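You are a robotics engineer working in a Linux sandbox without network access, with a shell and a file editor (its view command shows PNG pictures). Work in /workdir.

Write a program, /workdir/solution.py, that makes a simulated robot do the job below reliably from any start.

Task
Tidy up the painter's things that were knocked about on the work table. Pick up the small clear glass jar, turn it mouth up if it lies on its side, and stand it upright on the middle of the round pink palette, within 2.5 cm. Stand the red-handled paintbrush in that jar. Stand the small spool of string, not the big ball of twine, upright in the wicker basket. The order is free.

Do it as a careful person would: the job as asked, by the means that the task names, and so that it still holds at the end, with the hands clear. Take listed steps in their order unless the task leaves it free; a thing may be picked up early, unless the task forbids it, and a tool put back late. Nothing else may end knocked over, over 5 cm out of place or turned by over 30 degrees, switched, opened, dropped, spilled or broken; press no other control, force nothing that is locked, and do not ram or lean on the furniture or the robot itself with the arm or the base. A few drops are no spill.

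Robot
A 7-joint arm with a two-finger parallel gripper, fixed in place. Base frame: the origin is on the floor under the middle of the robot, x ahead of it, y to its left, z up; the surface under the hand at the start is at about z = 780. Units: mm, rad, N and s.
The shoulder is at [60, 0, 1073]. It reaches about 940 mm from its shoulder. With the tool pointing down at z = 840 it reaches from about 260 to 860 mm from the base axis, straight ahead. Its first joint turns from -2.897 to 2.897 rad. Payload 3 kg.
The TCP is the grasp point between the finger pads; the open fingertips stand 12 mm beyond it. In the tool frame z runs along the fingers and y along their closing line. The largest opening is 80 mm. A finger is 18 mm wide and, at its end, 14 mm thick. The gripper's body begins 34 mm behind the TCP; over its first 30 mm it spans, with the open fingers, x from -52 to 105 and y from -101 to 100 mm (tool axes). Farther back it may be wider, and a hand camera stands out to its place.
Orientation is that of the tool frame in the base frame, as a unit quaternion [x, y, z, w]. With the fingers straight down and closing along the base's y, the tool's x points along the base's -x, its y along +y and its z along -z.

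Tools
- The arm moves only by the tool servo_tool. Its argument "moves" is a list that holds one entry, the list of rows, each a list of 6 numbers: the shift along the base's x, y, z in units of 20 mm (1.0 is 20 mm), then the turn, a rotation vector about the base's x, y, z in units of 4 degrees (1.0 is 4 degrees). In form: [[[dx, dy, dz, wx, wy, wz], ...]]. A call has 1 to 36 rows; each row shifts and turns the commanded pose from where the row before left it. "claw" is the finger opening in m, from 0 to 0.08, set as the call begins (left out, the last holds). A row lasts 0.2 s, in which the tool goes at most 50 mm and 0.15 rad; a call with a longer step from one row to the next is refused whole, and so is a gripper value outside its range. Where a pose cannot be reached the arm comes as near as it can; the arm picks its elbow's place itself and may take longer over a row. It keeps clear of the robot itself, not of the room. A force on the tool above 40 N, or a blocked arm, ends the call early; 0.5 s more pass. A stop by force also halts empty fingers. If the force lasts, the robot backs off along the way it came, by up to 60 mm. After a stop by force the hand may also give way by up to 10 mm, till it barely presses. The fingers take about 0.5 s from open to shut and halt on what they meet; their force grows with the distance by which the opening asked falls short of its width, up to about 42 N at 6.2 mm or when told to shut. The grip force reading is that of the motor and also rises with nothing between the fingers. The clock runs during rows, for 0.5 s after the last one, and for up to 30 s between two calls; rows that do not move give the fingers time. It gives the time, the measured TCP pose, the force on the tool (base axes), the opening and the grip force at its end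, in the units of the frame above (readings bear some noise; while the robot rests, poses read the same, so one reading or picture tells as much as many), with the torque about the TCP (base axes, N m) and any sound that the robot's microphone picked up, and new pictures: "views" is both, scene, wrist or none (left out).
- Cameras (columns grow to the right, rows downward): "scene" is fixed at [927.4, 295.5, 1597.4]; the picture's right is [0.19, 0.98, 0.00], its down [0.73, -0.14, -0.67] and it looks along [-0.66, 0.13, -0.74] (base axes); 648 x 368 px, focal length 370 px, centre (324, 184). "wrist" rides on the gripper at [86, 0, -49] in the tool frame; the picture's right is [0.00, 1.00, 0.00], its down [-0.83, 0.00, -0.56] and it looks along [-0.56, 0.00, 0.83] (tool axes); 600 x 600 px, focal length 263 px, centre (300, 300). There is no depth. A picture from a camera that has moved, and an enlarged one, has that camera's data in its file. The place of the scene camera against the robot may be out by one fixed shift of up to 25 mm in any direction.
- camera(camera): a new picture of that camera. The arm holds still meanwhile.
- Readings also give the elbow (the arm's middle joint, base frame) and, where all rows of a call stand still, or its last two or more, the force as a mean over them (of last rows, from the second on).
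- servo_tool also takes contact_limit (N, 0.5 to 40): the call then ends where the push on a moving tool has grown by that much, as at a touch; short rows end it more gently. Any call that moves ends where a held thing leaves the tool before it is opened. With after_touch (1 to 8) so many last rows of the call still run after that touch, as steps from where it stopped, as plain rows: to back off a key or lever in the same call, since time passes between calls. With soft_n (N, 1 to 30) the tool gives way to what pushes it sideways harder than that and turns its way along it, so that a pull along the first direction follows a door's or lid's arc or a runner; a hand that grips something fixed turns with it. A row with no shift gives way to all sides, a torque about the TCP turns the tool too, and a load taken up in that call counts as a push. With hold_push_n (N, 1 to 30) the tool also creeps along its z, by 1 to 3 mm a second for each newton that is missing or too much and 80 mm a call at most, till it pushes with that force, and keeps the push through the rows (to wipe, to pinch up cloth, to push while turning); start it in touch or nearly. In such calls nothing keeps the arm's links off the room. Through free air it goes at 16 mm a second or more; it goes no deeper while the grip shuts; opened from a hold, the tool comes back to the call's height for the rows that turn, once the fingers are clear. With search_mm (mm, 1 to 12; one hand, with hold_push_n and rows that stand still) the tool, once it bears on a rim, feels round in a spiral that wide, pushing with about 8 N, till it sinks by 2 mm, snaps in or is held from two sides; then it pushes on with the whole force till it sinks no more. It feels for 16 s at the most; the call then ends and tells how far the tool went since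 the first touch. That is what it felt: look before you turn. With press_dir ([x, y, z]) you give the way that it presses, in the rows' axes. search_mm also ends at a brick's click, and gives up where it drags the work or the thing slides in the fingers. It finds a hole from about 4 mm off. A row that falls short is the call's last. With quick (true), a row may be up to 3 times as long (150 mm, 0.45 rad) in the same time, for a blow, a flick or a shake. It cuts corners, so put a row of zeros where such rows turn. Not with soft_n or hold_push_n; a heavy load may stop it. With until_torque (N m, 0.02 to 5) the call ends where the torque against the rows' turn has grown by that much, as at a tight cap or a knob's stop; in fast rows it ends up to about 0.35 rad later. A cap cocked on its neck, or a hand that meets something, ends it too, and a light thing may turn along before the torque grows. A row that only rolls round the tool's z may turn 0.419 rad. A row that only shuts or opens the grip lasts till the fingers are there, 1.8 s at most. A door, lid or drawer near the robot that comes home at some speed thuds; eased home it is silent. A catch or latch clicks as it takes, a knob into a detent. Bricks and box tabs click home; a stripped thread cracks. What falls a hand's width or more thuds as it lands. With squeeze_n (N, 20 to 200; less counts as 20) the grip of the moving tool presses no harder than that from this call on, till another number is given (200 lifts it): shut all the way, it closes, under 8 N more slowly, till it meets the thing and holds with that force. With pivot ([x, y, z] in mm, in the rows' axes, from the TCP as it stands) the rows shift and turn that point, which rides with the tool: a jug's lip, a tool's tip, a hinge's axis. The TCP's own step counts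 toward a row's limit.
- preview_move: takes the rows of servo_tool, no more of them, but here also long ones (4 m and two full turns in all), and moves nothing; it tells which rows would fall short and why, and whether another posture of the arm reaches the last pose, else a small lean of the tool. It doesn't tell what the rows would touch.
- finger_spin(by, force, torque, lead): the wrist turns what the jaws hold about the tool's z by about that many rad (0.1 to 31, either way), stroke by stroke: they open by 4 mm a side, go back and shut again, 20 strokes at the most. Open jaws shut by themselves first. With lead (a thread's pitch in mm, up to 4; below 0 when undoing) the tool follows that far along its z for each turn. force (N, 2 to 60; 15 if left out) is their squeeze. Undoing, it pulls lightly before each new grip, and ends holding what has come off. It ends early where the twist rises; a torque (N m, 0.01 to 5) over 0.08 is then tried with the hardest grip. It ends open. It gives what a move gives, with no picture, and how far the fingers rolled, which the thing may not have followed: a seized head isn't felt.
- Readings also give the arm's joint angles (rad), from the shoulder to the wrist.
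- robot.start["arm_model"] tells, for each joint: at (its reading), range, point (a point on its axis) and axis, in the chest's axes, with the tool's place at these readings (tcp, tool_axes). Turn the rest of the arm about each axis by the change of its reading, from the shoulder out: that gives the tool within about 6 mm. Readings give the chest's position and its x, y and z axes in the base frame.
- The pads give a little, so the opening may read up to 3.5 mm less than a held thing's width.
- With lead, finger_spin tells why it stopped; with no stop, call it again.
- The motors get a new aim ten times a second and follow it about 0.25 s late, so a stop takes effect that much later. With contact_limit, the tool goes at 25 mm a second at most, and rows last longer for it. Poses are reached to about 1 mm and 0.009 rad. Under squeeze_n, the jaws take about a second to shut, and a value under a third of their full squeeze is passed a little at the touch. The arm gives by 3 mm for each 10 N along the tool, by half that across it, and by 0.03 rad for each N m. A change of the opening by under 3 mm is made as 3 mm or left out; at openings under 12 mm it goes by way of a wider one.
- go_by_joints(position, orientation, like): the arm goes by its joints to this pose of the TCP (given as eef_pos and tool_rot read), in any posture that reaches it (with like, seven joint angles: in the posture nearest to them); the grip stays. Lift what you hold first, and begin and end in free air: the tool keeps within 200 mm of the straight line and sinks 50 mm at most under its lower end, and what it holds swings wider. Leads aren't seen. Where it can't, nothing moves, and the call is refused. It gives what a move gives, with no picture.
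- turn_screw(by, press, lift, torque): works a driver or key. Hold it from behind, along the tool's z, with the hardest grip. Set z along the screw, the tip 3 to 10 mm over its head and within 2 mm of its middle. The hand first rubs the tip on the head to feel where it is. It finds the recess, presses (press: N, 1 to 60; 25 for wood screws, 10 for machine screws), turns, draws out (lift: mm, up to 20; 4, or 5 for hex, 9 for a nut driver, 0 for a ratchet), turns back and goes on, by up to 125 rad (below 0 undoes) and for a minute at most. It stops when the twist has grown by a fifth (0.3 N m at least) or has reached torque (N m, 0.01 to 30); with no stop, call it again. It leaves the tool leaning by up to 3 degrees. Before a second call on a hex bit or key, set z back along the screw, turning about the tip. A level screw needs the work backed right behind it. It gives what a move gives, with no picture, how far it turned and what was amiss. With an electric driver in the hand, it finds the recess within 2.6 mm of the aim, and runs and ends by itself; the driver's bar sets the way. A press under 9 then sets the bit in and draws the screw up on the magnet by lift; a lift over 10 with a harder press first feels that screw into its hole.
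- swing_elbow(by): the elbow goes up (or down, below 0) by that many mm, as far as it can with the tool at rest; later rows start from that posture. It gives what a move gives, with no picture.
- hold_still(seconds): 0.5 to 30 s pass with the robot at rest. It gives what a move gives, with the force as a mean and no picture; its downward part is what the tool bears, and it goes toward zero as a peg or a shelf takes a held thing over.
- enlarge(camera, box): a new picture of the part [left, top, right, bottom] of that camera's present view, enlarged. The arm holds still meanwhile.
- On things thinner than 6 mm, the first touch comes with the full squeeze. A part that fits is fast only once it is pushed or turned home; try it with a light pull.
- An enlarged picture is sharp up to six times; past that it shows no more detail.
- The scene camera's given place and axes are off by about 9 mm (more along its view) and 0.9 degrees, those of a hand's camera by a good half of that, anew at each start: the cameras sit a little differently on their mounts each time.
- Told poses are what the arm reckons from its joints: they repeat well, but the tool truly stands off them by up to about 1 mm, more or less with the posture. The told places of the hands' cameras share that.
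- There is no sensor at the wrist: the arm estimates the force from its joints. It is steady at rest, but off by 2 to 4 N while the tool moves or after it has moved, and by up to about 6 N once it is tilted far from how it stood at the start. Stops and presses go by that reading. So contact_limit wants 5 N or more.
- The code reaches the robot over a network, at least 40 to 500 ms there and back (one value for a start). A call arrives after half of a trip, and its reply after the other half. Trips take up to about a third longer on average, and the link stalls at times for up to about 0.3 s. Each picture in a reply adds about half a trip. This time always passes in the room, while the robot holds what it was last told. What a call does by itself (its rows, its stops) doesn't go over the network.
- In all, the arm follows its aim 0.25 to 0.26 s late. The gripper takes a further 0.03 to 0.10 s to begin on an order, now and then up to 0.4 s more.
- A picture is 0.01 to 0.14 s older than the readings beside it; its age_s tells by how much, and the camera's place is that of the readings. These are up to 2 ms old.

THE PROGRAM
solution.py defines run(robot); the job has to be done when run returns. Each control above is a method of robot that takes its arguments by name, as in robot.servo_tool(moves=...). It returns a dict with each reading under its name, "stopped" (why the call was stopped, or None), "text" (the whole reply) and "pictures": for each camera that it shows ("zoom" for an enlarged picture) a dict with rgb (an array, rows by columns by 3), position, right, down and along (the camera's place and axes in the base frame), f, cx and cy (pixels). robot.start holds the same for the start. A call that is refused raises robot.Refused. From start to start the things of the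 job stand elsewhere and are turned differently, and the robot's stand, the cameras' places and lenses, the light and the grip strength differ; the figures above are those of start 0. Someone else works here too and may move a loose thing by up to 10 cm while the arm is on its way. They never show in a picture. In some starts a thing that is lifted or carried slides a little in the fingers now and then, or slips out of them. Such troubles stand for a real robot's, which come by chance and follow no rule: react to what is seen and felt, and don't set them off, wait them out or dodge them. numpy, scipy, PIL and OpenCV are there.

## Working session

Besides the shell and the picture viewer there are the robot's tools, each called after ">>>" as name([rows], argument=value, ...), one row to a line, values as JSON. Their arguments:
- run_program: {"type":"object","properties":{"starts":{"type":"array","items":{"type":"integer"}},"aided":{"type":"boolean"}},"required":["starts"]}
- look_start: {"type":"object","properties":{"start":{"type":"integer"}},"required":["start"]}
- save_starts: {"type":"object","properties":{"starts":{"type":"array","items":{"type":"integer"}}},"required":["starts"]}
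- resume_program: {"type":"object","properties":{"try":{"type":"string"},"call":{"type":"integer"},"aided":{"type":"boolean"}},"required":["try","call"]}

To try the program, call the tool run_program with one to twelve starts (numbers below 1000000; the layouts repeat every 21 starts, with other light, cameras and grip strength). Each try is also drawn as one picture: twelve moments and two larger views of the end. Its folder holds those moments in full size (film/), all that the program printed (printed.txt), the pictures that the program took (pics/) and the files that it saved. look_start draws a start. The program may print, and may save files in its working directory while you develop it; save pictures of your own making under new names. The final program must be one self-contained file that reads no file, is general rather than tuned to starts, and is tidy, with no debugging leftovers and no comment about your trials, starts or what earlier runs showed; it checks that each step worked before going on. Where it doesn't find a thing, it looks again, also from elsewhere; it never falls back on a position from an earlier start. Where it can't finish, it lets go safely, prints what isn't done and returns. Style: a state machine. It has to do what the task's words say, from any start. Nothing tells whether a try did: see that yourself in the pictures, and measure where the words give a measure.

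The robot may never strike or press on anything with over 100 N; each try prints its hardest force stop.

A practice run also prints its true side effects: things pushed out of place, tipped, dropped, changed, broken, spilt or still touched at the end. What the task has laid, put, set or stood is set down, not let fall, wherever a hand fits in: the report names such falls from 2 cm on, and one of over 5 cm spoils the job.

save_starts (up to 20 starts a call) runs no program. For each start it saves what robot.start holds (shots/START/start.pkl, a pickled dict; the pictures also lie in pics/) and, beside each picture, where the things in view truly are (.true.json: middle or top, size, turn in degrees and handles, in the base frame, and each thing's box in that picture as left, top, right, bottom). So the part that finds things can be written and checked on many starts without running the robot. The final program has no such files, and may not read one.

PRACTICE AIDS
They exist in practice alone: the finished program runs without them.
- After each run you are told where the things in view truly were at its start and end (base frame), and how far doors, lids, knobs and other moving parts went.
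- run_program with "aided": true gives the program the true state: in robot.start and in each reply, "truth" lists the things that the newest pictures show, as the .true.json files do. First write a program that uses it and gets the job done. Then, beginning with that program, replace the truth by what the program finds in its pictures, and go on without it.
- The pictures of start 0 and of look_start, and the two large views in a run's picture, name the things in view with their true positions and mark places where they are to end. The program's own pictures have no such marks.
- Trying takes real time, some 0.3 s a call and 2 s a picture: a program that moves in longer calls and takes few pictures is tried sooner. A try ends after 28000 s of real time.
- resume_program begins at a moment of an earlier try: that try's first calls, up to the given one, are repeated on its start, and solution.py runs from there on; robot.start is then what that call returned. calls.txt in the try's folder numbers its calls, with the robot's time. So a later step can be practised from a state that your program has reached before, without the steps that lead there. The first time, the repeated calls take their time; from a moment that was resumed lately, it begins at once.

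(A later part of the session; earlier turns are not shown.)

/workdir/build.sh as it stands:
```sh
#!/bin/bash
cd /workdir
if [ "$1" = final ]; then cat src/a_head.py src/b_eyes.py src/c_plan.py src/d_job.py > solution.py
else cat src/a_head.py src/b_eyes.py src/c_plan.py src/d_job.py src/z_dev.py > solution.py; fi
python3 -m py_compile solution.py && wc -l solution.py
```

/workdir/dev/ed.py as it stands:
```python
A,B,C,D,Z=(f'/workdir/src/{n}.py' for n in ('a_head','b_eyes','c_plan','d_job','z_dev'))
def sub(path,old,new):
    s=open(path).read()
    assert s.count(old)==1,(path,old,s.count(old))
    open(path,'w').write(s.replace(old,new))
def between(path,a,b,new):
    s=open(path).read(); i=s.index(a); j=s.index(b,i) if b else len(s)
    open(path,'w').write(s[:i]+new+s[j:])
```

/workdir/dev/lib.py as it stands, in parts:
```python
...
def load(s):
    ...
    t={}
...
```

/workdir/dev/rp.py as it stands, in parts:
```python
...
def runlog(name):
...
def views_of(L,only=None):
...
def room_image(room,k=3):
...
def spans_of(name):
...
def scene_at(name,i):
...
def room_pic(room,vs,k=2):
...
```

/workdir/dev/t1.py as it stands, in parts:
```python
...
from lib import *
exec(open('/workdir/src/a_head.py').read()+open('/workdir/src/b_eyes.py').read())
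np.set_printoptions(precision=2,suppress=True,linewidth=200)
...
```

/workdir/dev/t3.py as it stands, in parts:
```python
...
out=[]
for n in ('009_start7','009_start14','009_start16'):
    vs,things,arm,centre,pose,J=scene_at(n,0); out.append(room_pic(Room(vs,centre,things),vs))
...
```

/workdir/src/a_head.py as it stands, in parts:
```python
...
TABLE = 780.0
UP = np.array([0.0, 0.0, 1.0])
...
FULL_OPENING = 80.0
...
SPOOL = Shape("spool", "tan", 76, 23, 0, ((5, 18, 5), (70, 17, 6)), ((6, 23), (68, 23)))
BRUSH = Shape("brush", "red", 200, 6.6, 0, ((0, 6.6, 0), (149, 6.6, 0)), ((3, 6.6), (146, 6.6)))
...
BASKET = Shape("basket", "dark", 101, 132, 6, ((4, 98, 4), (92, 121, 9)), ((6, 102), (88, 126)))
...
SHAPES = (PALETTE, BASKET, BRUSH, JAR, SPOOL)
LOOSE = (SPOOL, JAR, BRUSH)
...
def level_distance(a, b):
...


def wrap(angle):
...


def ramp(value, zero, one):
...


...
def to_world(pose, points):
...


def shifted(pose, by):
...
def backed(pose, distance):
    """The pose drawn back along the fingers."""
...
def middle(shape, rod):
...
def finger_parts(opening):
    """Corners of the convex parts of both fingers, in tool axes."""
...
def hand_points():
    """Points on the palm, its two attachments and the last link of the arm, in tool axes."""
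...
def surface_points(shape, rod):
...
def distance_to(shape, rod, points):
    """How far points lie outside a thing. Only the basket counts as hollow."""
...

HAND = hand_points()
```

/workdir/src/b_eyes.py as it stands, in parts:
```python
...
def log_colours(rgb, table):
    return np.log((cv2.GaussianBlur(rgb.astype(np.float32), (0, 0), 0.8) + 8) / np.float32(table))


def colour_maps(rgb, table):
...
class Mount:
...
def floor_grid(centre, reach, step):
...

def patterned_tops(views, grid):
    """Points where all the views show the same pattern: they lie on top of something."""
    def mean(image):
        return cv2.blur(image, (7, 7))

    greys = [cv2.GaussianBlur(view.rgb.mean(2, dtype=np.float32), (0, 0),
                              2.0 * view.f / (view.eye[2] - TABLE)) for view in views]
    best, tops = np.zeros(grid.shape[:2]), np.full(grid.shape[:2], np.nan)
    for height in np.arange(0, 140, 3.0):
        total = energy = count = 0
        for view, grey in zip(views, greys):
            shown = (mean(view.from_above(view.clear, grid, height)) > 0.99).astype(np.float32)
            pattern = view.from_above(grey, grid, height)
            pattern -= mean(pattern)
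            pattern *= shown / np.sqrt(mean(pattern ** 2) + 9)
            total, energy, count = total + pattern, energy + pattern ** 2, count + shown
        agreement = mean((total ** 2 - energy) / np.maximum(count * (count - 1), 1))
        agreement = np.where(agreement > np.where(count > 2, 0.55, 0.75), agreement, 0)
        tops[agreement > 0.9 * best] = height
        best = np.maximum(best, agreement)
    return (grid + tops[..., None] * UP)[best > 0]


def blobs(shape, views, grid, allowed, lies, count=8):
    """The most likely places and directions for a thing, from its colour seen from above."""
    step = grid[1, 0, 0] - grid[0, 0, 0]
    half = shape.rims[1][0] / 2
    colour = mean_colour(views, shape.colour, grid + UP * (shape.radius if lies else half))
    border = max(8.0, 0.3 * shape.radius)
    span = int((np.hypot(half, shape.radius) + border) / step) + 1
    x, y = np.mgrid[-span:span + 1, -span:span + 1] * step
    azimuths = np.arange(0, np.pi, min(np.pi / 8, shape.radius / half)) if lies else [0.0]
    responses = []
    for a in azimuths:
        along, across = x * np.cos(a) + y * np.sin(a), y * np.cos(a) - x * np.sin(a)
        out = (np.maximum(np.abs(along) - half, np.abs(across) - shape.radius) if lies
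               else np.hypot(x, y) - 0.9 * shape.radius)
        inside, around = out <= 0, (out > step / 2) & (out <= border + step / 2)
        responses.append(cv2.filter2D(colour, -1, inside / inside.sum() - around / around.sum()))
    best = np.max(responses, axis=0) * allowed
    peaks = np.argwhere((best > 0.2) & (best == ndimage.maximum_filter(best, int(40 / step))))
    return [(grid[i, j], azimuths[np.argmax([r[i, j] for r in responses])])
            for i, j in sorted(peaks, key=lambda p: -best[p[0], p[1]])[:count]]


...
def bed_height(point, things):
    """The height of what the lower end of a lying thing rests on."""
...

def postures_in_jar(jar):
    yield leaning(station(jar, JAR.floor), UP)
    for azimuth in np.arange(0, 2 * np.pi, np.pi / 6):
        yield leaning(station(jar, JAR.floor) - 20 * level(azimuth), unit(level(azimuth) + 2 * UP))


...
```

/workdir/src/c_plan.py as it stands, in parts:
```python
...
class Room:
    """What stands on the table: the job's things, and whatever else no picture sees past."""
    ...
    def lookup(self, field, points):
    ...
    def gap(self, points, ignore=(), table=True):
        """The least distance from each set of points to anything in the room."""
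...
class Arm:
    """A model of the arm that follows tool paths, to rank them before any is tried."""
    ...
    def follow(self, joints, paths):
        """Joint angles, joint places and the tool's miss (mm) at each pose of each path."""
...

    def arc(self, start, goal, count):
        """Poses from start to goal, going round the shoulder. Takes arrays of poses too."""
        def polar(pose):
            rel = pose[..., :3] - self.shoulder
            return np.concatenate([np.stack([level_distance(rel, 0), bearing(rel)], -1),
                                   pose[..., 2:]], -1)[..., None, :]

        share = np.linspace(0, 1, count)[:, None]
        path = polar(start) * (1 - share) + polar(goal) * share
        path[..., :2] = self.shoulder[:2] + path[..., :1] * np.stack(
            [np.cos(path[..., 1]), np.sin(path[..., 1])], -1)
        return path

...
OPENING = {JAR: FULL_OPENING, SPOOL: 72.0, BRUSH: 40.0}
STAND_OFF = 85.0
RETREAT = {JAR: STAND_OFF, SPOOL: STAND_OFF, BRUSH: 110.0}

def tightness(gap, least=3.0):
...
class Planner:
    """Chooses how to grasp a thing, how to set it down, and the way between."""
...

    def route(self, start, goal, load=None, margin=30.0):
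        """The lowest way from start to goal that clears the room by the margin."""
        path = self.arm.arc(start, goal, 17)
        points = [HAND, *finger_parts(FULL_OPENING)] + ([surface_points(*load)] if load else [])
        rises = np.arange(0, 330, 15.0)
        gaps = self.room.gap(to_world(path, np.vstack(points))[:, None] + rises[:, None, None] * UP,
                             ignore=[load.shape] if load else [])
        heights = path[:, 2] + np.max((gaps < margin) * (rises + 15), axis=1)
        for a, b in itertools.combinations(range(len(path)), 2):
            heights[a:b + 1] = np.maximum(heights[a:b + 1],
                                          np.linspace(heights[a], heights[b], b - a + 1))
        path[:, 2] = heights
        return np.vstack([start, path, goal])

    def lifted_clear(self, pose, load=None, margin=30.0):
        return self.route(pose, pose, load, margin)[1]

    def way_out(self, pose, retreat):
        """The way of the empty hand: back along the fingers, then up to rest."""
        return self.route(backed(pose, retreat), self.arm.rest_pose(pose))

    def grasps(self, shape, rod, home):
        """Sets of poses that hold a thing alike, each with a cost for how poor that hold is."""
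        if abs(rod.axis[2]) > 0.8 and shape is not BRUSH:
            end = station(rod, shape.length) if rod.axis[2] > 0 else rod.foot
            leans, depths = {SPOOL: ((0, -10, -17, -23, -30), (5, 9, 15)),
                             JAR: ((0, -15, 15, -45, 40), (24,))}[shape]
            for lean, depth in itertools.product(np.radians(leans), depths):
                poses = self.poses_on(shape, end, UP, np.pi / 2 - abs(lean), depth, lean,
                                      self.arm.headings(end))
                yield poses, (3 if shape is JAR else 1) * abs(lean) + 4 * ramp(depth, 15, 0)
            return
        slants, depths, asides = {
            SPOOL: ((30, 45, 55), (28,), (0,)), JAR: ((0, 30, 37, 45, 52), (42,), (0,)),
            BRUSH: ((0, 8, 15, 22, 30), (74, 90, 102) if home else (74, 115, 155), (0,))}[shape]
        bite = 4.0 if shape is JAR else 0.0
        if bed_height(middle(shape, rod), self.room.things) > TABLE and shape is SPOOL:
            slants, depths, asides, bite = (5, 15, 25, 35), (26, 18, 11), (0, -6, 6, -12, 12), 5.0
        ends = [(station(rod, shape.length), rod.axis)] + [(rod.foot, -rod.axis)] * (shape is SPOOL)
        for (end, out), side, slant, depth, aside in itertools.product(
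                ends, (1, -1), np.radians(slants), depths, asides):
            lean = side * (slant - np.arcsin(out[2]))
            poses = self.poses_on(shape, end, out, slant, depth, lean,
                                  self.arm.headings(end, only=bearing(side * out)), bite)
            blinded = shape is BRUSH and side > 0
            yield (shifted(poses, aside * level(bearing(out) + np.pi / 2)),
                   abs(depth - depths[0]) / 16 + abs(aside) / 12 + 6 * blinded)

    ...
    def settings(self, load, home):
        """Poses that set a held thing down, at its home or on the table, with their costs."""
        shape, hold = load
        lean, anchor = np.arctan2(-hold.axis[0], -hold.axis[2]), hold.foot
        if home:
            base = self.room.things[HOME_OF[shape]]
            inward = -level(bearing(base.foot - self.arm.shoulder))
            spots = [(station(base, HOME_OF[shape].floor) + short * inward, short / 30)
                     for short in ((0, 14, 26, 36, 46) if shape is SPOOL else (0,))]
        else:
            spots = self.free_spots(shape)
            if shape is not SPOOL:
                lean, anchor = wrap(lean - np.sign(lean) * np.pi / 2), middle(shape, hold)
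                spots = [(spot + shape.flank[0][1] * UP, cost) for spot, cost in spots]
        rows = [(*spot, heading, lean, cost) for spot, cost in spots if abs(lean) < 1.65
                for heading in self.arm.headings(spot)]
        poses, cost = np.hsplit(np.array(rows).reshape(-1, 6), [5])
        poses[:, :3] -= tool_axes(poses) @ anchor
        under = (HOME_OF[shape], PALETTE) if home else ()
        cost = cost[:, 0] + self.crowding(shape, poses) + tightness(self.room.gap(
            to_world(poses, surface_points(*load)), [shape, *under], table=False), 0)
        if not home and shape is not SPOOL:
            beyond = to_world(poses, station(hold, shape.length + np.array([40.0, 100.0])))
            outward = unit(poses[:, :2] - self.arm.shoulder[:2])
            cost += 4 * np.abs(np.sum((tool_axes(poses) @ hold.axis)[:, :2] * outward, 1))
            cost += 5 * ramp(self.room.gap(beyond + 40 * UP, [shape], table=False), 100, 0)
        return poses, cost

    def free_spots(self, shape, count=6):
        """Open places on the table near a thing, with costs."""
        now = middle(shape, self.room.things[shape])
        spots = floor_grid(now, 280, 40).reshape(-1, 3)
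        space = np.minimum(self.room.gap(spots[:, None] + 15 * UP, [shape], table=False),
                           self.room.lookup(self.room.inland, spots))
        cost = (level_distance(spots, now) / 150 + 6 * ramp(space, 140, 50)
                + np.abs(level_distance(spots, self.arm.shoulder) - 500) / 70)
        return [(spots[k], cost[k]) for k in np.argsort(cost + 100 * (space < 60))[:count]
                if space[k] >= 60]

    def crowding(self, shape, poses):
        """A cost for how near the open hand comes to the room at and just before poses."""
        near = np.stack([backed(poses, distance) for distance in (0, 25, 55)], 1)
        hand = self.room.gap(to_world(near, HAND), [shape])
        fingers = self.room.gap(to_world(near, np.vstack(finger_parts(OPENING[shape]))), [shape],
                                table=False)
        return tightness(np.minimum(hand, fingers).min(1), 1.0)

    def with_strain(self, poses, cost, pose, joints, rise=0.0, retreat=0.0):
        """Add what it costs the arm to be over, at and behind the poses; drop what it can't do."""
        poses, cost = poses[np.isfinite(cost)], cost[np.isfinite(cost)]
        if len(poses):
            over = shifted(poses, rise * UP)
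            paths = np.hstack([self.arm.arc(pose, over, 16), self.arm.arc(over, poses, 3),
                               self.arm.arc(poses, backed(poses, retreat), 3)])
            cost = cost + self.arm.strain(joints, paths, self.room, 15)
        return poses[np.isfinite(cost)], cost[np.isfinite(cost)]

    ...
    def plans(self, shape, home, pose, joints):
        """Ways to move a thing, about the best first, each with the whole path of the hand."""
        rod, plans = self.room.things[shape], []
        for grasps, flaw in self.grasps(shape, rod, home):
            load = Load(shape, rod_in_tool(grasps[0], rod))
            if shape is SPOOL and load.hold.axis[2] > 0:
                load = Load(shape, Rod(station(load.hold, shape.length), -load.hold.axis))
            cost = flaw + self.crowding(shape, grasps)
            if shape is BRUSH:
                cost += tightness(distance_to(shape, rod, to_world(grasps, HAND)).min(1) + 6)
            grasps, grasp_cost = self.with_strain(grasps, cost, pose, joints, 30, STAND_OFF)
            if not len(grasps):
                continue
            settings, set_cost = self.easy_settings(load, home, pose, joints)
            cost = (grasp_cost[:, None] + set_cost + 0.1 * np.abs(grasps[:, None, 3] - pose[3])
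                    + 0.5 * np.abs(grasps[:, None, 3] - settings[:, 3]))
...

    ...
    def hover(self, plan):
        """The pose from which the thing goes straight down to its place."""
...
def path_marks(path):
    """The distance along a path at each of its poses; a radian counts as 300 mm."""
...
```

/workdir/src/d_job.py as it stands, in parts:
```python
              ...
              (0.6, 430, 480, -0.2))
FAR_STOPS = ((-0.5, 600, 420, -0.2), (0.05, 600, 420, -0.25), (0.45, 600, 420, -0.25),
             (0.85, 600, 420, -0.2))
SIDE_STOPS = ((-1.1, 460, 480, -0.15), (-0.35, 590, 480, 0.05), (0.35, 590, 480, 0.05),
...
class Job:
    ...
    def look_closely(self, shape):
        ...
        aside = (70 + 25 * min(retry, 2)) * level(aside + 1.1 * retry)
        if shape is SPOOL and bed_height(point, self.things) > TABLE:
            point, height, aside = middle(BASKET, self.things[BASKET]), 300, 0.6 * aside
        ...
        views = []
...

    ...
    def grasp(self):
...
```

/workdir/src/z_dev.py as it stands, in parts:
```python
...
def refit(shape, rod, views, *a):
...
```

View /tmp/a.png

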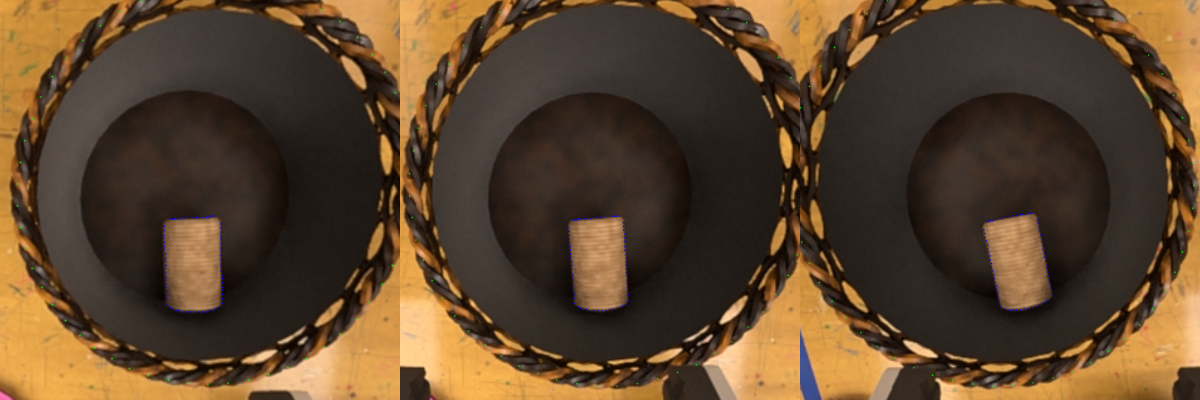

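```bash
cd /workdir && cat > dev/t4.py <<'E'
exec(open('/workdir/dev/rp.py').read())
import os
if not os.path.exists('/tmp/c13.pkl'):
    vs,things,arm,centre,pose,J=scene_at('010_start13',0); things[SPOOL]=refit(SPOOL,things[SPOOL],vs[-2:],things).rod; room=Room(vs,centre,things); pickle.dump((room.__dict__,runlog('010_start13')[0][2],pose,J),open('/tmp/c13.pkl','wb'))
d,st,pose,J=pickle.load(open('/tmp/c13.pkl','rb')); room=Room.__new__(Room); room.__dict__=d; things=room.things
arm=Arm(st); P=Planner(arm,room); rod=things[SPOOL]; print(rod,things[BASKET]); out=[]
for grasps,flaw in P.grasps(SPOOL,rod,False):
    near=np.stack([backed(grasps,x) for x in (0,25,55)],1); w=to_world(near,HAND); db=distance_to(BASKET,things[BASKET],w)
    g=db.min((1,2)); k=np.unravel_index(db[0].argmin(),db[0].shape)
    gg,gc=P.with_strain(grasps,np.zeros(len(grasps)),pose,J,30,STAND_OFF)
    out.append((g[0],f'{grasps[0,:3].round()} {np.degrees(grasps[:,3]).round()} {np.degrees(grasps[0,4]).round()} gap {g[0]:.1f} {k[0]} {HAND[k[1]]} crowd {P.crowding(SPOOL,grasps)} strain {gc}'))
for g,t in sorted(out,reverse=True)[:14]: print(t)
E
python3 dev/t4.py
```

```text
Rod(foot=array([639.69, 540.55, 808.98]), axis=array([-0.63, -0.78,  0.04])) Rod(foot=array([646.94, 551.19, 780.  ]), axis=array([0., 0., 1.]))
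[630. 528. 814.] [231.] -27.0 gap 0.9 0 [ -20. -100.  -34.] crowd [inf] strain []
[634. 533. 814.] [411.] 17.0 gap 0.9 0 [-20. 100. -34.] crowd [inf] strain []
[634. 533. 814.] [231.] -17.0 gap 0.9 0 [  20. -100.  -34.] crowd [inf] strain []
[634. 534. 814.] [231.] -27.0 gap 0.3 0 [ -20. -100.  -34.] crowd [inf] strain []
[625. 523. 814.] [231.] -37.0 gap -0.5 0 [ -20. -100.  -34.] crowd [inf] strain []
[625. 522. 814.] [411.] 27.0 gap -1.2 0 [-20. 100. -34.] crowd [inf] strain []
[625. 522. 814.] [231.] -27.0 gap -1.2 0 [  20. -100.  -34.] crowd [inf] strain []
[629. 528. 814.] [411.] 17.0 gap -1.3 0 [-20. 100. -34.] crowd [inf] strain []
[629. 528. 814.] [231.] -17.0 gap -1.3 0 [  20. -100.  -34.] crowd [inf] strain []
[633. 532. 814.] [411.] 7.0 gap -2.0 0 [-20. 100. -34.] crowd [inf] strain []
[630. 529. 814.] [231.] -37.0 gap -2.4 0 [ -28. -101.  -90.] crowd [inf] strain []
[629. 537. 814.] [411.] 17.0 gap -2.8 0 [ -20. -100.  -34.] crowd [inf] strain []
[629. 537. 814.] [231.] -17.0 gap -2.8 0 [ 20. 100. -34.] crowd [inf] strain []
[625. 532. 814.] [231.] -27.0 gap -2.9 0 [-20. 100. -34.] crowd [inf] strain []
```

```bash
cd /workdir && python3 - <<'E'
exec(open('/workdir/dev/ed.py').read())
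sub(C,'''    def crowding(self, shape, poses):''','''    def crowding(self, shape, poses, give=0.0):''')
sub(C,'''tightness(np.minimum(hand, fingers).min(1), 1.0)''','''tightness(np.minimum(hand, fingers).min(1) + give, 1.0)''')
sub(C,'''            cost = flaw + self.crowding(shape, grasps)
''','''            cost = flaw + self.crowding(shape, grasps, give)
''')
sub(C,'''        rod, plans = self.room.things[shape], []
''','''        rod, plans = self.room.things[shape], []
        give = WICKER_GIVE if is_in_basket(shape, self.room.things) else 0.0
''')
sub(C,'''        if bed_height(middle(shape, rod), self.room.things) > TABLE and shape is SPOOL:''','''        if shape is SPOOL and is_in_basket(shape, self.room.things):''')
sub(C,'''STAND_OFF = 85.0
''','''STAND_OFF, WICKER_GIVE = 85.0, 7.0
''')
sub(D,'''        if shape is SPOOL and bed_height(point, self.things) > TABLE:''','''        if shape in LOOSE and is_in_basket(shape, self.things):''')
sub(B,'''def postures_in_jar(''','''def is_in_basket(shape, things):
    return bed_height(middle(shape, things[shape]), things) > TABLE


def postures_in_jar(''')
E
cat > dev/t4.py <<'E'
exec(open('/workdir/dev/rp.py').read())
d,st,pose,J=pickle.load(open('/tmp/c13.pkl','rb')); room=Room.__new__(Room); room.__dict__=d; things=room.things
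arm=Arm(st); P=Planner(arm,room)
for home in (True,False):
  t=time.time()
  for p,path in itertools.islice(P.plans(SPOOL,home,pose,J),6): print(p.cost.round(1),p.grasp[:3].round(),np.degrees(p.grasp[3:]).round(),p.setting[:3].round(),np.degrees(p.setting[3:]).round(),path[:,2].max().round(),path_marks(path)[-1].round())
  print(time.time()-t)
E
python3 dev/t4.py
```

```text
0.18765664100646973
0.18380522727966309
```

```bash
cd /workdir && cat > dev/t4.py <<'E'
exec(open('/workdir/dev/rp.py').read())
d,st,pose,J=pickle.load(open('/tmp/c13.pkl','rb')); room=Room.__new__(Room); room.__dict__=d; things=room.things
arm=Arm(st); P=Planner(arm,room); rod=things[SPOOL]; print(pose,J)
for grasps,flaw in P.grasps(SPOOL,rod,False):
    c=P.crowding(SPOOL,grasps,7)
    if not np.isfinite(c).any(): continue
    over=shifted(grasps,30*UP); paths=np.hstack([arm.arc(pose,over,16),arm.arc(over,grasps,3),arm.arc(grasps,backed(grasps,85),3)])
    q,pl,miss=arm.follow(J,paths); q,pl,miss=q[:,15:],pl[:,15:],miss[:,15:]
    elbow,wrist=pl[:,:,3],pl[:,:,4]; links=np.stack([wrist,pl[:,:,6],(2*wrist+elbow)/3,elbow],2)
    if abs(flaw)<1: print(grasps[0,:3].round(),np.degrees(grasps[:,3]).round(),np.degrees(grasps[0,4]).round(),c.round(1),miss.max().round(),q[0,3],(room.gap(links).min(1)-62).round())
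E
python3 dev/t4.py
```

```text
[619.5  474.4  998.8    6.99  -0.45] [ 0.23  0.52  0.52  1.77 -0.46  0.49 -2.85]
```

```bash
cd /workdir && cat > dev/t4.py <<'E'
exec(open('/workdir/dev/rp.py').read())
d,st,pose,J=pickle.load(open('/tmp/c13.pkl','rb')); room=Room.__new__(Room); room.__dict__=d; things=room.things
arm=Arm(st); P=Planner(arm,room); rod=things[SPOOL]; out=[]
for grasps,flaw in P.grasps(SPOOL,rod,False):
    near=np.stack([backed(grasps,x) for x in (0,25,55)],1); w=to_world(near,HAND)[0]; f=to_world(near,np.vstack(finger_parts(72)))[0]
    out.append((distance_to(BASKET,things[BASKET],w).min().round(1),distance_to(BASKET,things[BASKET],f).min().round(1),room.lookup(room.clutter,w).min().round(),room.lookup(room.clutter,f).min().round(),P.crowding(SPOOL,grasps,7)))
for o in sorted(out,key=lambda o:-o[0])[:5]: print(o)
cv2.imwrite('/tmp/a.png',room_image(room,3)[...,::-1])
E
python3 dev/t4.py
```

```text
(np.float64(0.9), np.float64(31.7), np.float64(91.0), np.float64(144.0), array([inf]))
(np.float64(0.9), np.float64(31.7), np.float64(83.0), np.float64(144.0), array([inf]))
(np.float64(0.9), np.float64(27.8), np.float64(82.0), np.float64(144.0), array([inf]))
(np.float64(0.3), np.float64(31.9), np.float64(82.0), np.float64(144.0), array([inf]))
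(np.float64(-0.5), np.float64(23.1), np.float64(82.0), np.float64(146.0), array([inf]))
```

View /tmp/a.png

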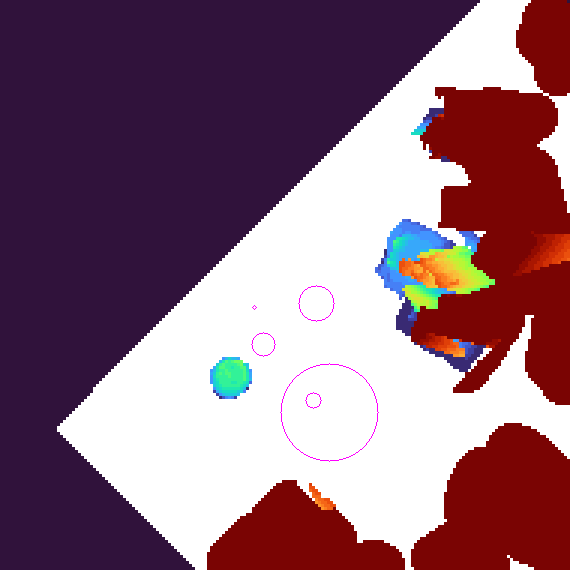

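```bash
cd /workdir && cat >> dev/rp.py <<'E'
def cached_scene(name,i,fix=None):
    import os; f=f'/tmp/c_{name}_{i}.pkl'
    if not os.path.exists(f):
        vs,things,arm,centre,pose,J=scene_at(name,i)
        if fix: fix(vs,things)
        pickle.dump((Room(vs,centre,things).__dict__,runlog(name)[0][2],pose,J),open(f,'wb'))
    d,st,pose,J=pickle.load(open(f,'rb')); room=Room.__new__(Room); room.__dict__=d
    room.things={next(s for s in SHAPES if s.name==k.name):v for k,v in room.things.items()}
    return Planner(Arm(st),room),pose,J
def show_plans(P,shape,pose,J,n=4):
    for home in (True,False):
        t=time.time()
        for p,path in itertools.islice(P.plans(shape,home,pose,J),n): print(p.cost.round(1),p.grasp[:3].round(),np.degrees(p.grasp[3:]).round(),p.setting[:3].round(),np.degrees(p.setting[3:]).round(),path[:,2].max().round(),path_marks(path)[-1].round())
        print('home',home,f'{time.time()-t:.1f}s')
E
cp /tmp/c13.pkl /tmp/c_010_start13_0.pkl; cp /tmp/c16.pkl /tmp/c_009_start16_2.pkl; cat > dev/t4.py <<'E'
exec(open('/workdir/dev/rp.py').read())
P,pose,J=cached_scene('010_start13',0); show_plans(P,SPOOL,pose,J)
P,pose,J=cached_scene('009_start16',2); show_plans(P,BRUSH,pose,J)
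L,sp=spans_of('010_start13'); V=views_of(L[:sp[0][-1]+1]); vs=[V[k] for k in sp[0]]
ims=[cv2.resize(v.rgb[:480],(300,240),interpolation=cv2.INTER_AREA) for v in vs[:8]]
cv2.imwrite('/tmp/a.png',np.vstack([np.hstack(ims[:4]),np.hstack(ims[4:])])[...,::-1])
E
python3 dev/t4.py
```

```text
home True 1.1s
home False 1.0s
11.0 [220. 374. 795.] [242.  -8.] [158. 477. 895.] [349.  82.] 1140.0 1961.0
11.1 [220. 374. 795.] [242.  -8.] [158. 479. 895.] [364.  82.] 1140.0 2216.0
10.9 [220. 374. 795.] [242.  -8.] [155. 472. 895.] [304.  82.] 1140.0 1585.0
11.0 [220. 374. 795.] [242.  -8.] [156. 474. 895.] [319.  82.] 1140.0 1673.0
home True 2.5s
7.1 [214. 361. 794.] [242.   0.] [326. 459. 793.] [164.   0.] 1140.0 1206.0
7.4 [214. 361. 794.] [242.   0.] [326. 415. 793.] [176.   0.] 1140.0 1066.0
7.3 [214. 361. 794.] [242.   0.] [328. 462. 793.] [149.   0.] 1140.0 1357.0
7.5 [214. 361. 794.] [242.   0.] [327. 419. 793.] [162.   0.] 1140.0 1218.0
home False 3.1s
```

View /tmp/a.png

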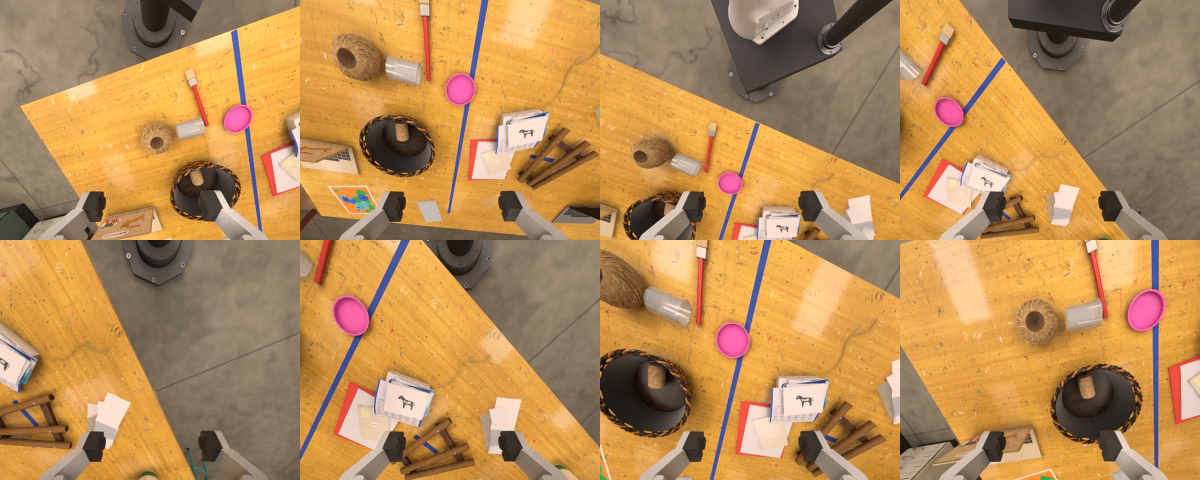

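```bash
cd /workdir && cat > dev/t4.py <<'E'
exec(open('/workdir/dev/rp.py').read())
P,pose,J=cached_scene('010_start13',0); arm,room=P.arm,P.room; things=room.things; rod=things[SPOOL]
for grasps,flaw in P.grasps(SPOOL,rod,False):
    c=P.crowding(SPOOL,grasps,7)
    if not np.isfinite(c).any() or flaw>1: continue
    over=shifted(grasps,30*UP); paths=np.hstack([arm.arc(pose,over,16),arm.arc(over,grasps,3),arm.arc(grasps,backed(grasps,85),3)])
    q,pl,miss=arm.follow(J,paths); q,pl,miss=q[:,15:],pl[:,15:],miss[:,15:]
    elbow,wrist=pl[:,:,3],pl[:,:,4]; links=np.stack([wrist,pl[:,:,6],(2*wrist+elbow)/3,elbow],2)
    if miss.max()<50: print(grasps[0,:3].round(),np.degrees(grasps[:,3]).round(),np.degrees(grasps[0,4]).round(),c.round(1),miss.max().round(),q[0,3],(room.gap(links).min(1)-62).round())
E
python3 dev/t4.py | head -20
```

```text
[599. 509. 816.] [231.] 3.0 [4.5] 0.0 [ 0.76  0.9  -0.    1.38  0.01  0.82 -0.15] [-3.]
[629. 527. 815.] [411.] 7.0 [4.1] 7.0 [ 0.6   1.3   0.4   0.66 -0.42  1.36 -3.18] [20.]
[629. 527. 815.] [231.] -7.0 [4.1] 27.0 [ 0.75  1.26  0.    0.68 -0.02  1.33 -0.14] [20.]
```

```bash
cd /workdir && python3 - <<'E'
exec(open('/workdir/dev/ed.py').read())
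between(C,'    def crowding(self','    def with_strain','''    def crowding(self, shape, poses, in_basket=False):
        """A cost for how near the open hand comes to the room at and just before poses."""
        near = np.stack([backed(poses, distance) for distance in (0, 25, 55)], 1)
        hand, fingers = (to_world(near, np.vstack(part))
                         for part in (HAND, finger_parts(OPENING[shape])))
        ignore = [shape] + [BASKET] * in_basket
        gaps = [self.room.gap(hand, ignore), self.room.gap(fingers, ignore, table=False)]
        if in_basket:
            gaps += [leeway_in_basket(self.room.things[BASKET], points).min(-1) + WICKER_GIVE
                     for points in (hand, fingers)]
        return tightness(np.min(gaps, axis=(0, 2)), 1.0)

''')
sub(C,'''self.crowding(shape, grasps, give)''','''self.crowding(shape, grasps, is_in_basket(shape, self.room.things))''')
sub(C,'''        give = WICKER_GIVE if is_in_basket(shape, self.room.things) else 0.0
''','')
sub(C,'85.0, 7.0','85.0, 4.0')
sub(A,'''

HAND = hand_points()''','''

def leeway_in_basket(basket, points):
    """How far points lie inside the basket's wall, or else above its rim."""
    height = points[..., 2] - basket.foot[2]
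    return np.maximum(np.interp(height, (6, 80), (92, 111)) - level_distance(points, basket.foot),
                      height - BASKET.length)


HAND = hand_points()''')
sub(C,'''            slants, depths, asides, bite = (5, 15, 25, 35), (26, 18, 11), (0, -6, 6, -12, 12), 5.0''','''            slants, depths, bite = (-16, -8, 0, 8, 16, 25, 35), (28, 18, 10), 6.0
            asides = (0, -6, 6, -11, 11)''')
sub(C,'''        lean, anchor = np.arctan2(-hold.axis[0], -hold.axis[2]), hold.foot
        if home:''','''        lean, anchor = np.arctan2(-hold.axis[0], -hold.axis[2]), hold.foot
        laid = not home and (shape is not SPOOL or is_in_basket(shape, self.room.things))
        if home:''')
sub(C,'''            if shape is not SPOOL:
                lean, anchor = wrap(lean - np.sign(lean) * np.pi / 2), middle(shape, hold)
                spots = [(spot + shape.flank[0][1] * UP, cost) for spot, cost in spots]
''','''        if laid:
            lean, anchor = wrap(lean - np.sign(lean) * np.pi / 2), middle(shape, hold)
            spots = [(spot + shape.flank[0][1] * UP, cost) for spot, cost in spots]
''')
sub(C,'''        if not home and shape is not SPOOL:
''','''        if laid:
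''')
between(C,'    def route(self','    def lifted_clear','''    def route(self, start, goal, load=None, margin=30.0):
        """The lowest way from start to goal that clears the room by the margin.

        A load is carried round what is in its way, if it stays lower so, and over the table.
        """
        points = [HAND, *finger_parts(FULL_OPENING)] + ([surface_points(*load)] if load else [])
        rises, ways = np.arange(0, 330, 15.0), []
        long_carry = load and level_distance(start[:2], goal[:2]) > 250
        for bend in (0, 70, 140) if long_carry else (0,):
            path = self.arm.arc(start, goal, 17, bend)
            gaps = self.room.gap(to_world(path, np.vstack(points))[:, None]
                                 + rises[:, None, None] * UP, ignore=[load.shape] if load else [])
            heights = path[:, 2] + np.max((gaps < margin) * (rises + 15), axis=1)
            for a, b in itertools.combinations(range(len(path)), 2):
                heights[a:b + 1] = np.maximum(heights[a:b + 1],
                                              np.linspace(heights[a], heights[b], b - a + 1))
            path[:, 2] = heights
            risks = (ramp(self.room.lookup(self.room.inland, path[:, :3]), 100, 0)
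                     + ramp(level_distance(path[:, :3], self.arm.shoulder), 420, 320))
            ways.append((heights.mean() + 200 * risks.mean() + bend / 10, path))
        return np.vstack([start, min(ways, key=lambda way: way[0])[1], goal])

''')
sub(C,'''    def arc(self, start, goal, count):
        """Poses from start to goal, going round the shoulder. Takes arrays of poses too."""''','''    def arc(self, start, goal, count, bend=0.0):
        """Poses from start to goal round the shoulder, bent toward it. Takes arrays of poses too."""''')
sub(C,'''        path[..., :2] = self.shoulder[:2] + path[..., :1] * np.stack(''','''        path[..., :1] -= bend * np.sin(np.pi * share)
        path[..., :2] = self.shoulder[:2] + path[..., :1] * np.stack(''')
sub(D,'''FAR_STOPS = ((-0.5, 600, 420, -0.2), (0.05, 600, 420, -0.25), (0.45, 600, 420, -0.25),
             (0.85, 600, 420, -0.2))''','''FAR_STOPS = tuple((turn, 620, 420, -0.05) for turn in (-0.5, 0.05, 0.45, 0.8))''')
E
cat > dev/t4.py <<'E'
exec(open('/workdir/dev/rp.py').read())
P,pose,J=cached_scene('010_start13',0); show_plans(P,SPOOL,pose,J)
for n in ('009_start7','009_start14','009_start16'):
    P,pose,J=cached_scene(n,0); t=time.time(); p,path=next(P.plans(SPOOL,True,pose,J)); print(n,time.time()-t,P.route(p.grasp,P.hover(p),p.load,20)[1::2,:3].round().astype(int).tolist())
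E
python3 dev/t4.py
```

```text
Traceback (most recent call last):
  File "/workdir/dev/t4.py", line 2, in <module>
    P,pose,J=cached_scene('010_start13',0); show_plans(P,SPOOL,pose,J)
                                            ~~~~~~~~~~^^^^^^^^^^^^^^^^
  File "<string>", line 74, in show_plans
  File "<string>", line 998, in plans
  File "<string>", line 970, in crowding
TypeError: can't multiply sequence by non-int of type 'numpy.bool'
```

```bash
cd /workdir && python3 - <<'E'
exec(open('/workdir/dev/ed.py').read())
sub(C,'ignore = [shape] + [BASKET] * in_basket','ignore = [shape, BASKET] if in_basket else [shape]')
E
python3 dev/t4.py
```

```text
home True 1.2s
13.3 [634. 533. 815.] [411.   2.] [747. 285. 809.] [294.   0.] 1140.0 1532.0
13.2 [634. 533. 815.] [411.   2.] [786. 245. 809.] [290.   0.] 1140.0 1553.0
13.4 [634. 533. 815.] [411.   2.] [746. 245. 809.] [291.   0.] 1140.0 1548.0
13.2 [634. 533. 815.] [411.   2.] [745. 204. 809.] [288.   0.] 1140.0 1563.0
home False 2.2s
009_start7 4.067174196243286 [[363, 339, 871], [392, 302, 911], [423, 267, 951], [463, 236, 970], [519, 208, 970], [593, 178, 969], [684, 139, 969], [787, 84, 968], [893, 9, 968]]
009_start14 3.91957688331604 [[56, 479, 871], [112, 467, 885], [167, 455, 898], [226, 452, 912], [294, 458, 926], [377, 472, 940], [480, 486, 953], [601, 492, 967], [735, 480, 968]]
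009_start16 3.8645565509796143 [[5, 667, 881], [86, 693, 942], [171, 709, 1003], [261, 715, 1064], [354, 709, 1064], [447, 690, 1046], [541, 660, 1023], [632, 616, 1001], [720, 560, 978]]
```

```bash
cd /workdir && python3 - <<'E'
exec(open('/workdir/dev/ed.py').read())
sub(C,'(0, 70, 140) if long_carry','(0, 90, 180, 270) if long_carry')
sub(C,'floor_grid(now, 280, 40)','floor_grid(now, 480, 40)')
sub(C,'''level_distance(spots, now) / 150 + 6''','''level_distance(spots, now) / 200 + 6''')
sub(C,'''- 500) / 70)''','''- 500) / 50)''')
E
python3 dev/t4.py
cat > dev/t3.py <<'E'
exec(open('/workdir/dev/rp.py').read())
src=open('/workdir/src/b_eyes.py').read(); a=src.index('def patterned_tops'); b=src.index('def blobs')
rows=[]
S=[scene_at(n,0) for n in ('010_start13','009_start14','009_start16')]
for steep in (None,0.9):
    code=src[a:b]
    if steep: code=code.replace(".astype(np.float32)\n            pattern = view",f".astype(np.float32)\n            shown *= level_distance(grid, view.eye) < {steep} * (view.eye[2] - TABLE) + 100\n            pattern = view"); assert code!=src[a:b]
    exec(code)
    rows.append(np.hstack([room_pic(Room(vs,centre,things),vs) for vs,things,arm,centre,pose,J in S]))
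cv2.imwrite('/tmp/a.png',np.vstack(rows)[...,::-1])
E
python3 dev/t3.py
```

```text
home True 1.0s
11.3 [634. 533. 815.] [411.   2.] [619.  43. 809.] [277.   0.] 1140.0 1630.0
11.5 [634. 533. 815.] [411.   2.] [582.  84. 809.] [282.   0.] 1140.0 1605.0
11.6 [634. 533. 815.] [411.   2.] [621.  83. 809.] [281.   0.] 1140.0 1607.0
12.1 [634. 533. 815.] [411.   2.] [612.  43. 809.] [262.   0.] 1140.0 1627.0
home False 2.3s
009_start7 5.234408617019653 [[363, 339, 871], [381, 291, 885], [400, 250, 898], [431, 217, 912], [483, 192, 926], [558, 166, 940], [657, 133, 953], [772, 82, 967], [893, 9, 968]]
009_start14 5.063747406005859 [[56, 479, 871], [114, 486, 885], [175, 490, 898], [241, 495, 912], [316, 503, 926], [403, 510, 940], [503, 513, 953], [615, 505, 967], [735, 480, 968]]
009_start16 4.591208219528198 [[5, 667, 881], [82, 590, 918], [142, 521, 956], [193, 475, 993], [250, 459, 1020], [325, 473, 1020], [428, 505, 1006], [562, 540, 992], [720, 560, 978]]
```

View /tmp/a.png

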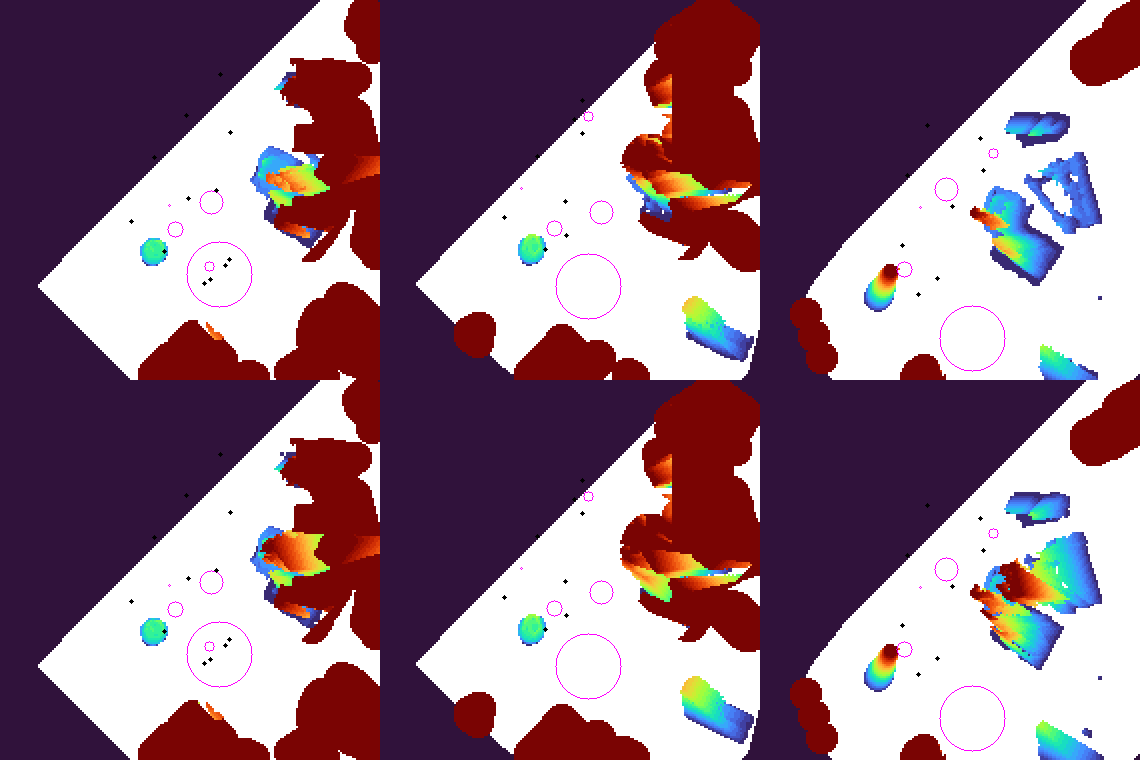

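```bash
cd /workdir && ./build.sh
```

```text
1676 solution.py
```

>>> resume_program(try="009_start13", call=67, aided=true)

```text
start 13: the program ran to its end; ended at 753 s after 286 calls; force stops 0; side effects: none; picture: runs/011_start13/film.png
truly, at the start (base frame, mm): brush jar middle [468.0, 374.0, 811.0], turned -143.0 degrees; round palette middle [356.0, 516.0, 786.0], turned -127.0 degrees; string spool middle [114.0, 508.0, 818.0], turned -124.0 degrees; wicker basket top [648.0, 552.0, 786.0], turned -43.0 degrees; wash brush middle [370.0, 353.0, 786.0], turned -125.0 degrees; wash brush jar top [495.0, 347.0, 810.0], turned -143.0 degrees; twine offcut middle [40.0, 681.0, 782.0]
truly, at the end (base frame, mm): brush jar middle [356.0, 517.0, 834.0], turned 148.0 degrees; round palette middle [357.0, 516.0, 786.0], turned -127.0 degrees; string spool middle [648.0, 553.0, 824.0], turned 135.0 degrees; wicker basket top [648.0, 551.0, 786.0], turned -43.0 degrees; wash brush middle [356.0, 518.0, 896.0], turned -114.0 degrees; wash brush jar top [356.0, 517.0, 796.0], turned 148.0 degrees
truly, parts that move: stickered laptop lid turns from 0 (shut) to 135 (open) degrees: 107 at the start, 107 to 107 on the way, 107 at the end
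carry was interrupted: no way to set it down
carry was interrupted: no way to set it down
carry was interrupted: no way to set it down
carry was interrupted: no way to set it down
carry was interrupted: no way to set it down
put_back was interrupted: stopped in row 27: the held thing left the tool; the commanded pose is now the measured one
carry was interrupted: no way to set it down
carry was interrupted: no way to set it down
carry was interrupted: no way to set it down
carry was interrupted: no way to set it down
carry was interrupted: no way to set it down
carry was interrupted: stopped in row 21: the held thing left the tool; the commanded pose is now the measured one
Done.
```

>>> run_program(starts=[16,18,19,20], aided=true)

```text
start 16: the program ran to its end; ended at 334 s after 151 calls; force stops 0; side effects: none; picture: runs/012_start16/film.png
truly, at the start (base frame, mm): brush jar middle [469.0, 307.0, 811.0], turned -140.0 degrees; round palette middle [150.0, 479.0, 786.0], turned 114.0 degrees; string spool middle [6.0, 667.0, 818.0], turned 132.0 degrees; wicker basket top [750.0, 585.0, 786.0], turned -135.0 degrees; wash brush middle [221.0, 374.0, 786.0], turned 62.0 degrees; wash brush jar top [496.0, 280.0, 810.0], turned -140.0 degrees; twine ball middle [549.0, 215.0, 829.0], turned 135.0 degrees
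truly, at the end (base frame, mm): brush jar middle [149.0, 480.0, 834.0], turned -145.0 degrees; round palette middle [150.0, 480.0, 786.0], turned 114.0 degrees; string spool middle [726.0, 562.0, 824.0], turned 137.0 degrees; wicker basket top [750.0, 585.0, 786.0], turned -135.0 degrees; wash brush middle [172.0, 468.0, 887.0], turned -28.0 degrees; wash brush jar top [149.0, 480.0, 796.0], turned -145.0 degrees
truly, parts that move: stickered laptop lid turns from 0 (shut) to 135 (open) degrees: 107 at the start, 107 to 107 on the way, 107 at the end
grasp was interrupted: the thing is not before the fingers
Done.

start 18: the program ran to its end; ended at 309 s after 121 calls; force stops 0; side effects: none; picture: runs/012_start18/film.png
truly, at the start (base frame, mm): brush jar middle [499.0, 86.0, 811.0], turned 175.0 degrees; round palette middle [512.0, 208.0, 786.0], turned 130.0 degrees; string spool middle [402.0, 661.0, 818.0], turned -87.0 degrees; wicker basket top [873.0, 108.0, 786.0], turned -49.0 degrees; wash brush middle [281.0, 479.0, 786.0], turned -93.0 degrees; wash brush jar top [498.0, 47.0, 810.0], turned 175.0 degrees
truly, at the end (base frame, mm): brush jar middle [512.0, 209.0, 834.0], turned 146.0 degrees; round palette middle [512.0, 208.0, 786.0], turned 130.0 degrees; string spool middle [876.0, 110.0, 824.0], turned -112.0 degrees; wash brush middle [534.0, 194.0, 894.0], turned -36.0 degrees; wash brush jar top [512.0, 209.0, 796.0], turned 146.0 degrees
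truly, parts that move: stickered laptop lid turns from 0 (shut) to 135 (open) degrees: 107 at the start, 107 to 107 on the way, 107 at the end
Done.

start 19: the program ran to its end; ended at 366 s after 183 calls; force stops 0; side effects: none; picture: runs/012_start19/film.png
truly, at the start (base frame, mm): brush jar middle [374.0, 405.0, 818.0], turned -169.0 degrees; round palette middle [319.0, 448.0, 786.0], turned -75.0 degrees; string spool middle [235.0, 626.0, 818.0], turned 35.0 degrees; wicker basket top [587.0, 675.0, 786.0], turned 56.0 degrees; wash brush middle [193.0, 426.0, 786.0], turned -51.0 degrees; wash brush jar top [400.0, 377.0, 810.0], turned -169.0 degrees; twine ball middle [475.0, 288.0, 829.0], turned 136.0 degrees
truly, at the end (base frame, mm): brush jar middle [317.0, 450.0, 834.0], turned -132.0 degrees; round palette middle [319.0, 448.0, 786.0], turned -75.0 degrees; string spool middle [592.0, 677.0, 824.0], turned 52.0 degrees; wicker basket top [587.0, 675.0, 786.0], turned 56.0 degrees; wash brush middle [317.0, 451.0, 896.0], turned -177.0 degrees; wash brush jar top [317.0, 450.0, 796.0], turned -132.0 degrees; twine ball middle [475.0, 288.0, 829.0], turned 136.0 degrees
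truly, parts that move: stickered laptop lid turns from 0 (shut) to 135 (open) degrees: 107 at the start, 107 to 107 on the way, 107 at the end
carry was interrupted: stopped in row 7: the held thing left the tool; the commanded pose is now the measured one
carry was interrupted: stopped in row 5: the held thing left the tool; the commanded pose is now the measured one
Done.

start 20: the program ran to its end; ended at 280 s after 124 calls; force stops 0; side effects: none; picture: runs/012_start20/film.png
truly, at the start (base frame, mm): brush jar middle [469.0, 378.0, 811.0], turned -140.0 degrees; round palette middle [309.0, 400.0, 786.0], turned 26.0 degrees; string spool middle [231.0, 489.0, 818.0], turned -15.0 degrees; wicker basket top [629.0, 645.0, 786.0], turned -99.0 degrees; wash brush middle [371.0, 209.0, 786.0], turned -26.0 degrees; wash brush jar top [496.0, 350.0, 810.0], turned -140.0 degrees; twine ball middle [549.0, 285.0, 829.0], turned 135.0 degrees
truly, at the end (base frame, mm): brush jar middle [311.0, 400.0, 834.0], turned 166.0 degrees; round palette middle [309.0, 400.0, 786.0], turned 26.0 degrees; string spool middle [629.0, 646.0, 824.0], turned 7.0 degrees; wicker basket top [629.0, 645.0, 786.0], turned -99.0 degrees; wash brush middle [337.0, 398.0, 894.0], turned -3.0 degrees; wash brush jar top [311.0, 400.0, 796.0], turned 166.0 degrees; twine offcut middle [40.0, 681.0, 782.0]
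truly, parts that move: stickered laptop lid turns from 0 (shut) to 135 (open) degrees: 107 at the start, 107 to 107 on the way, 107 at the end
Done.
```

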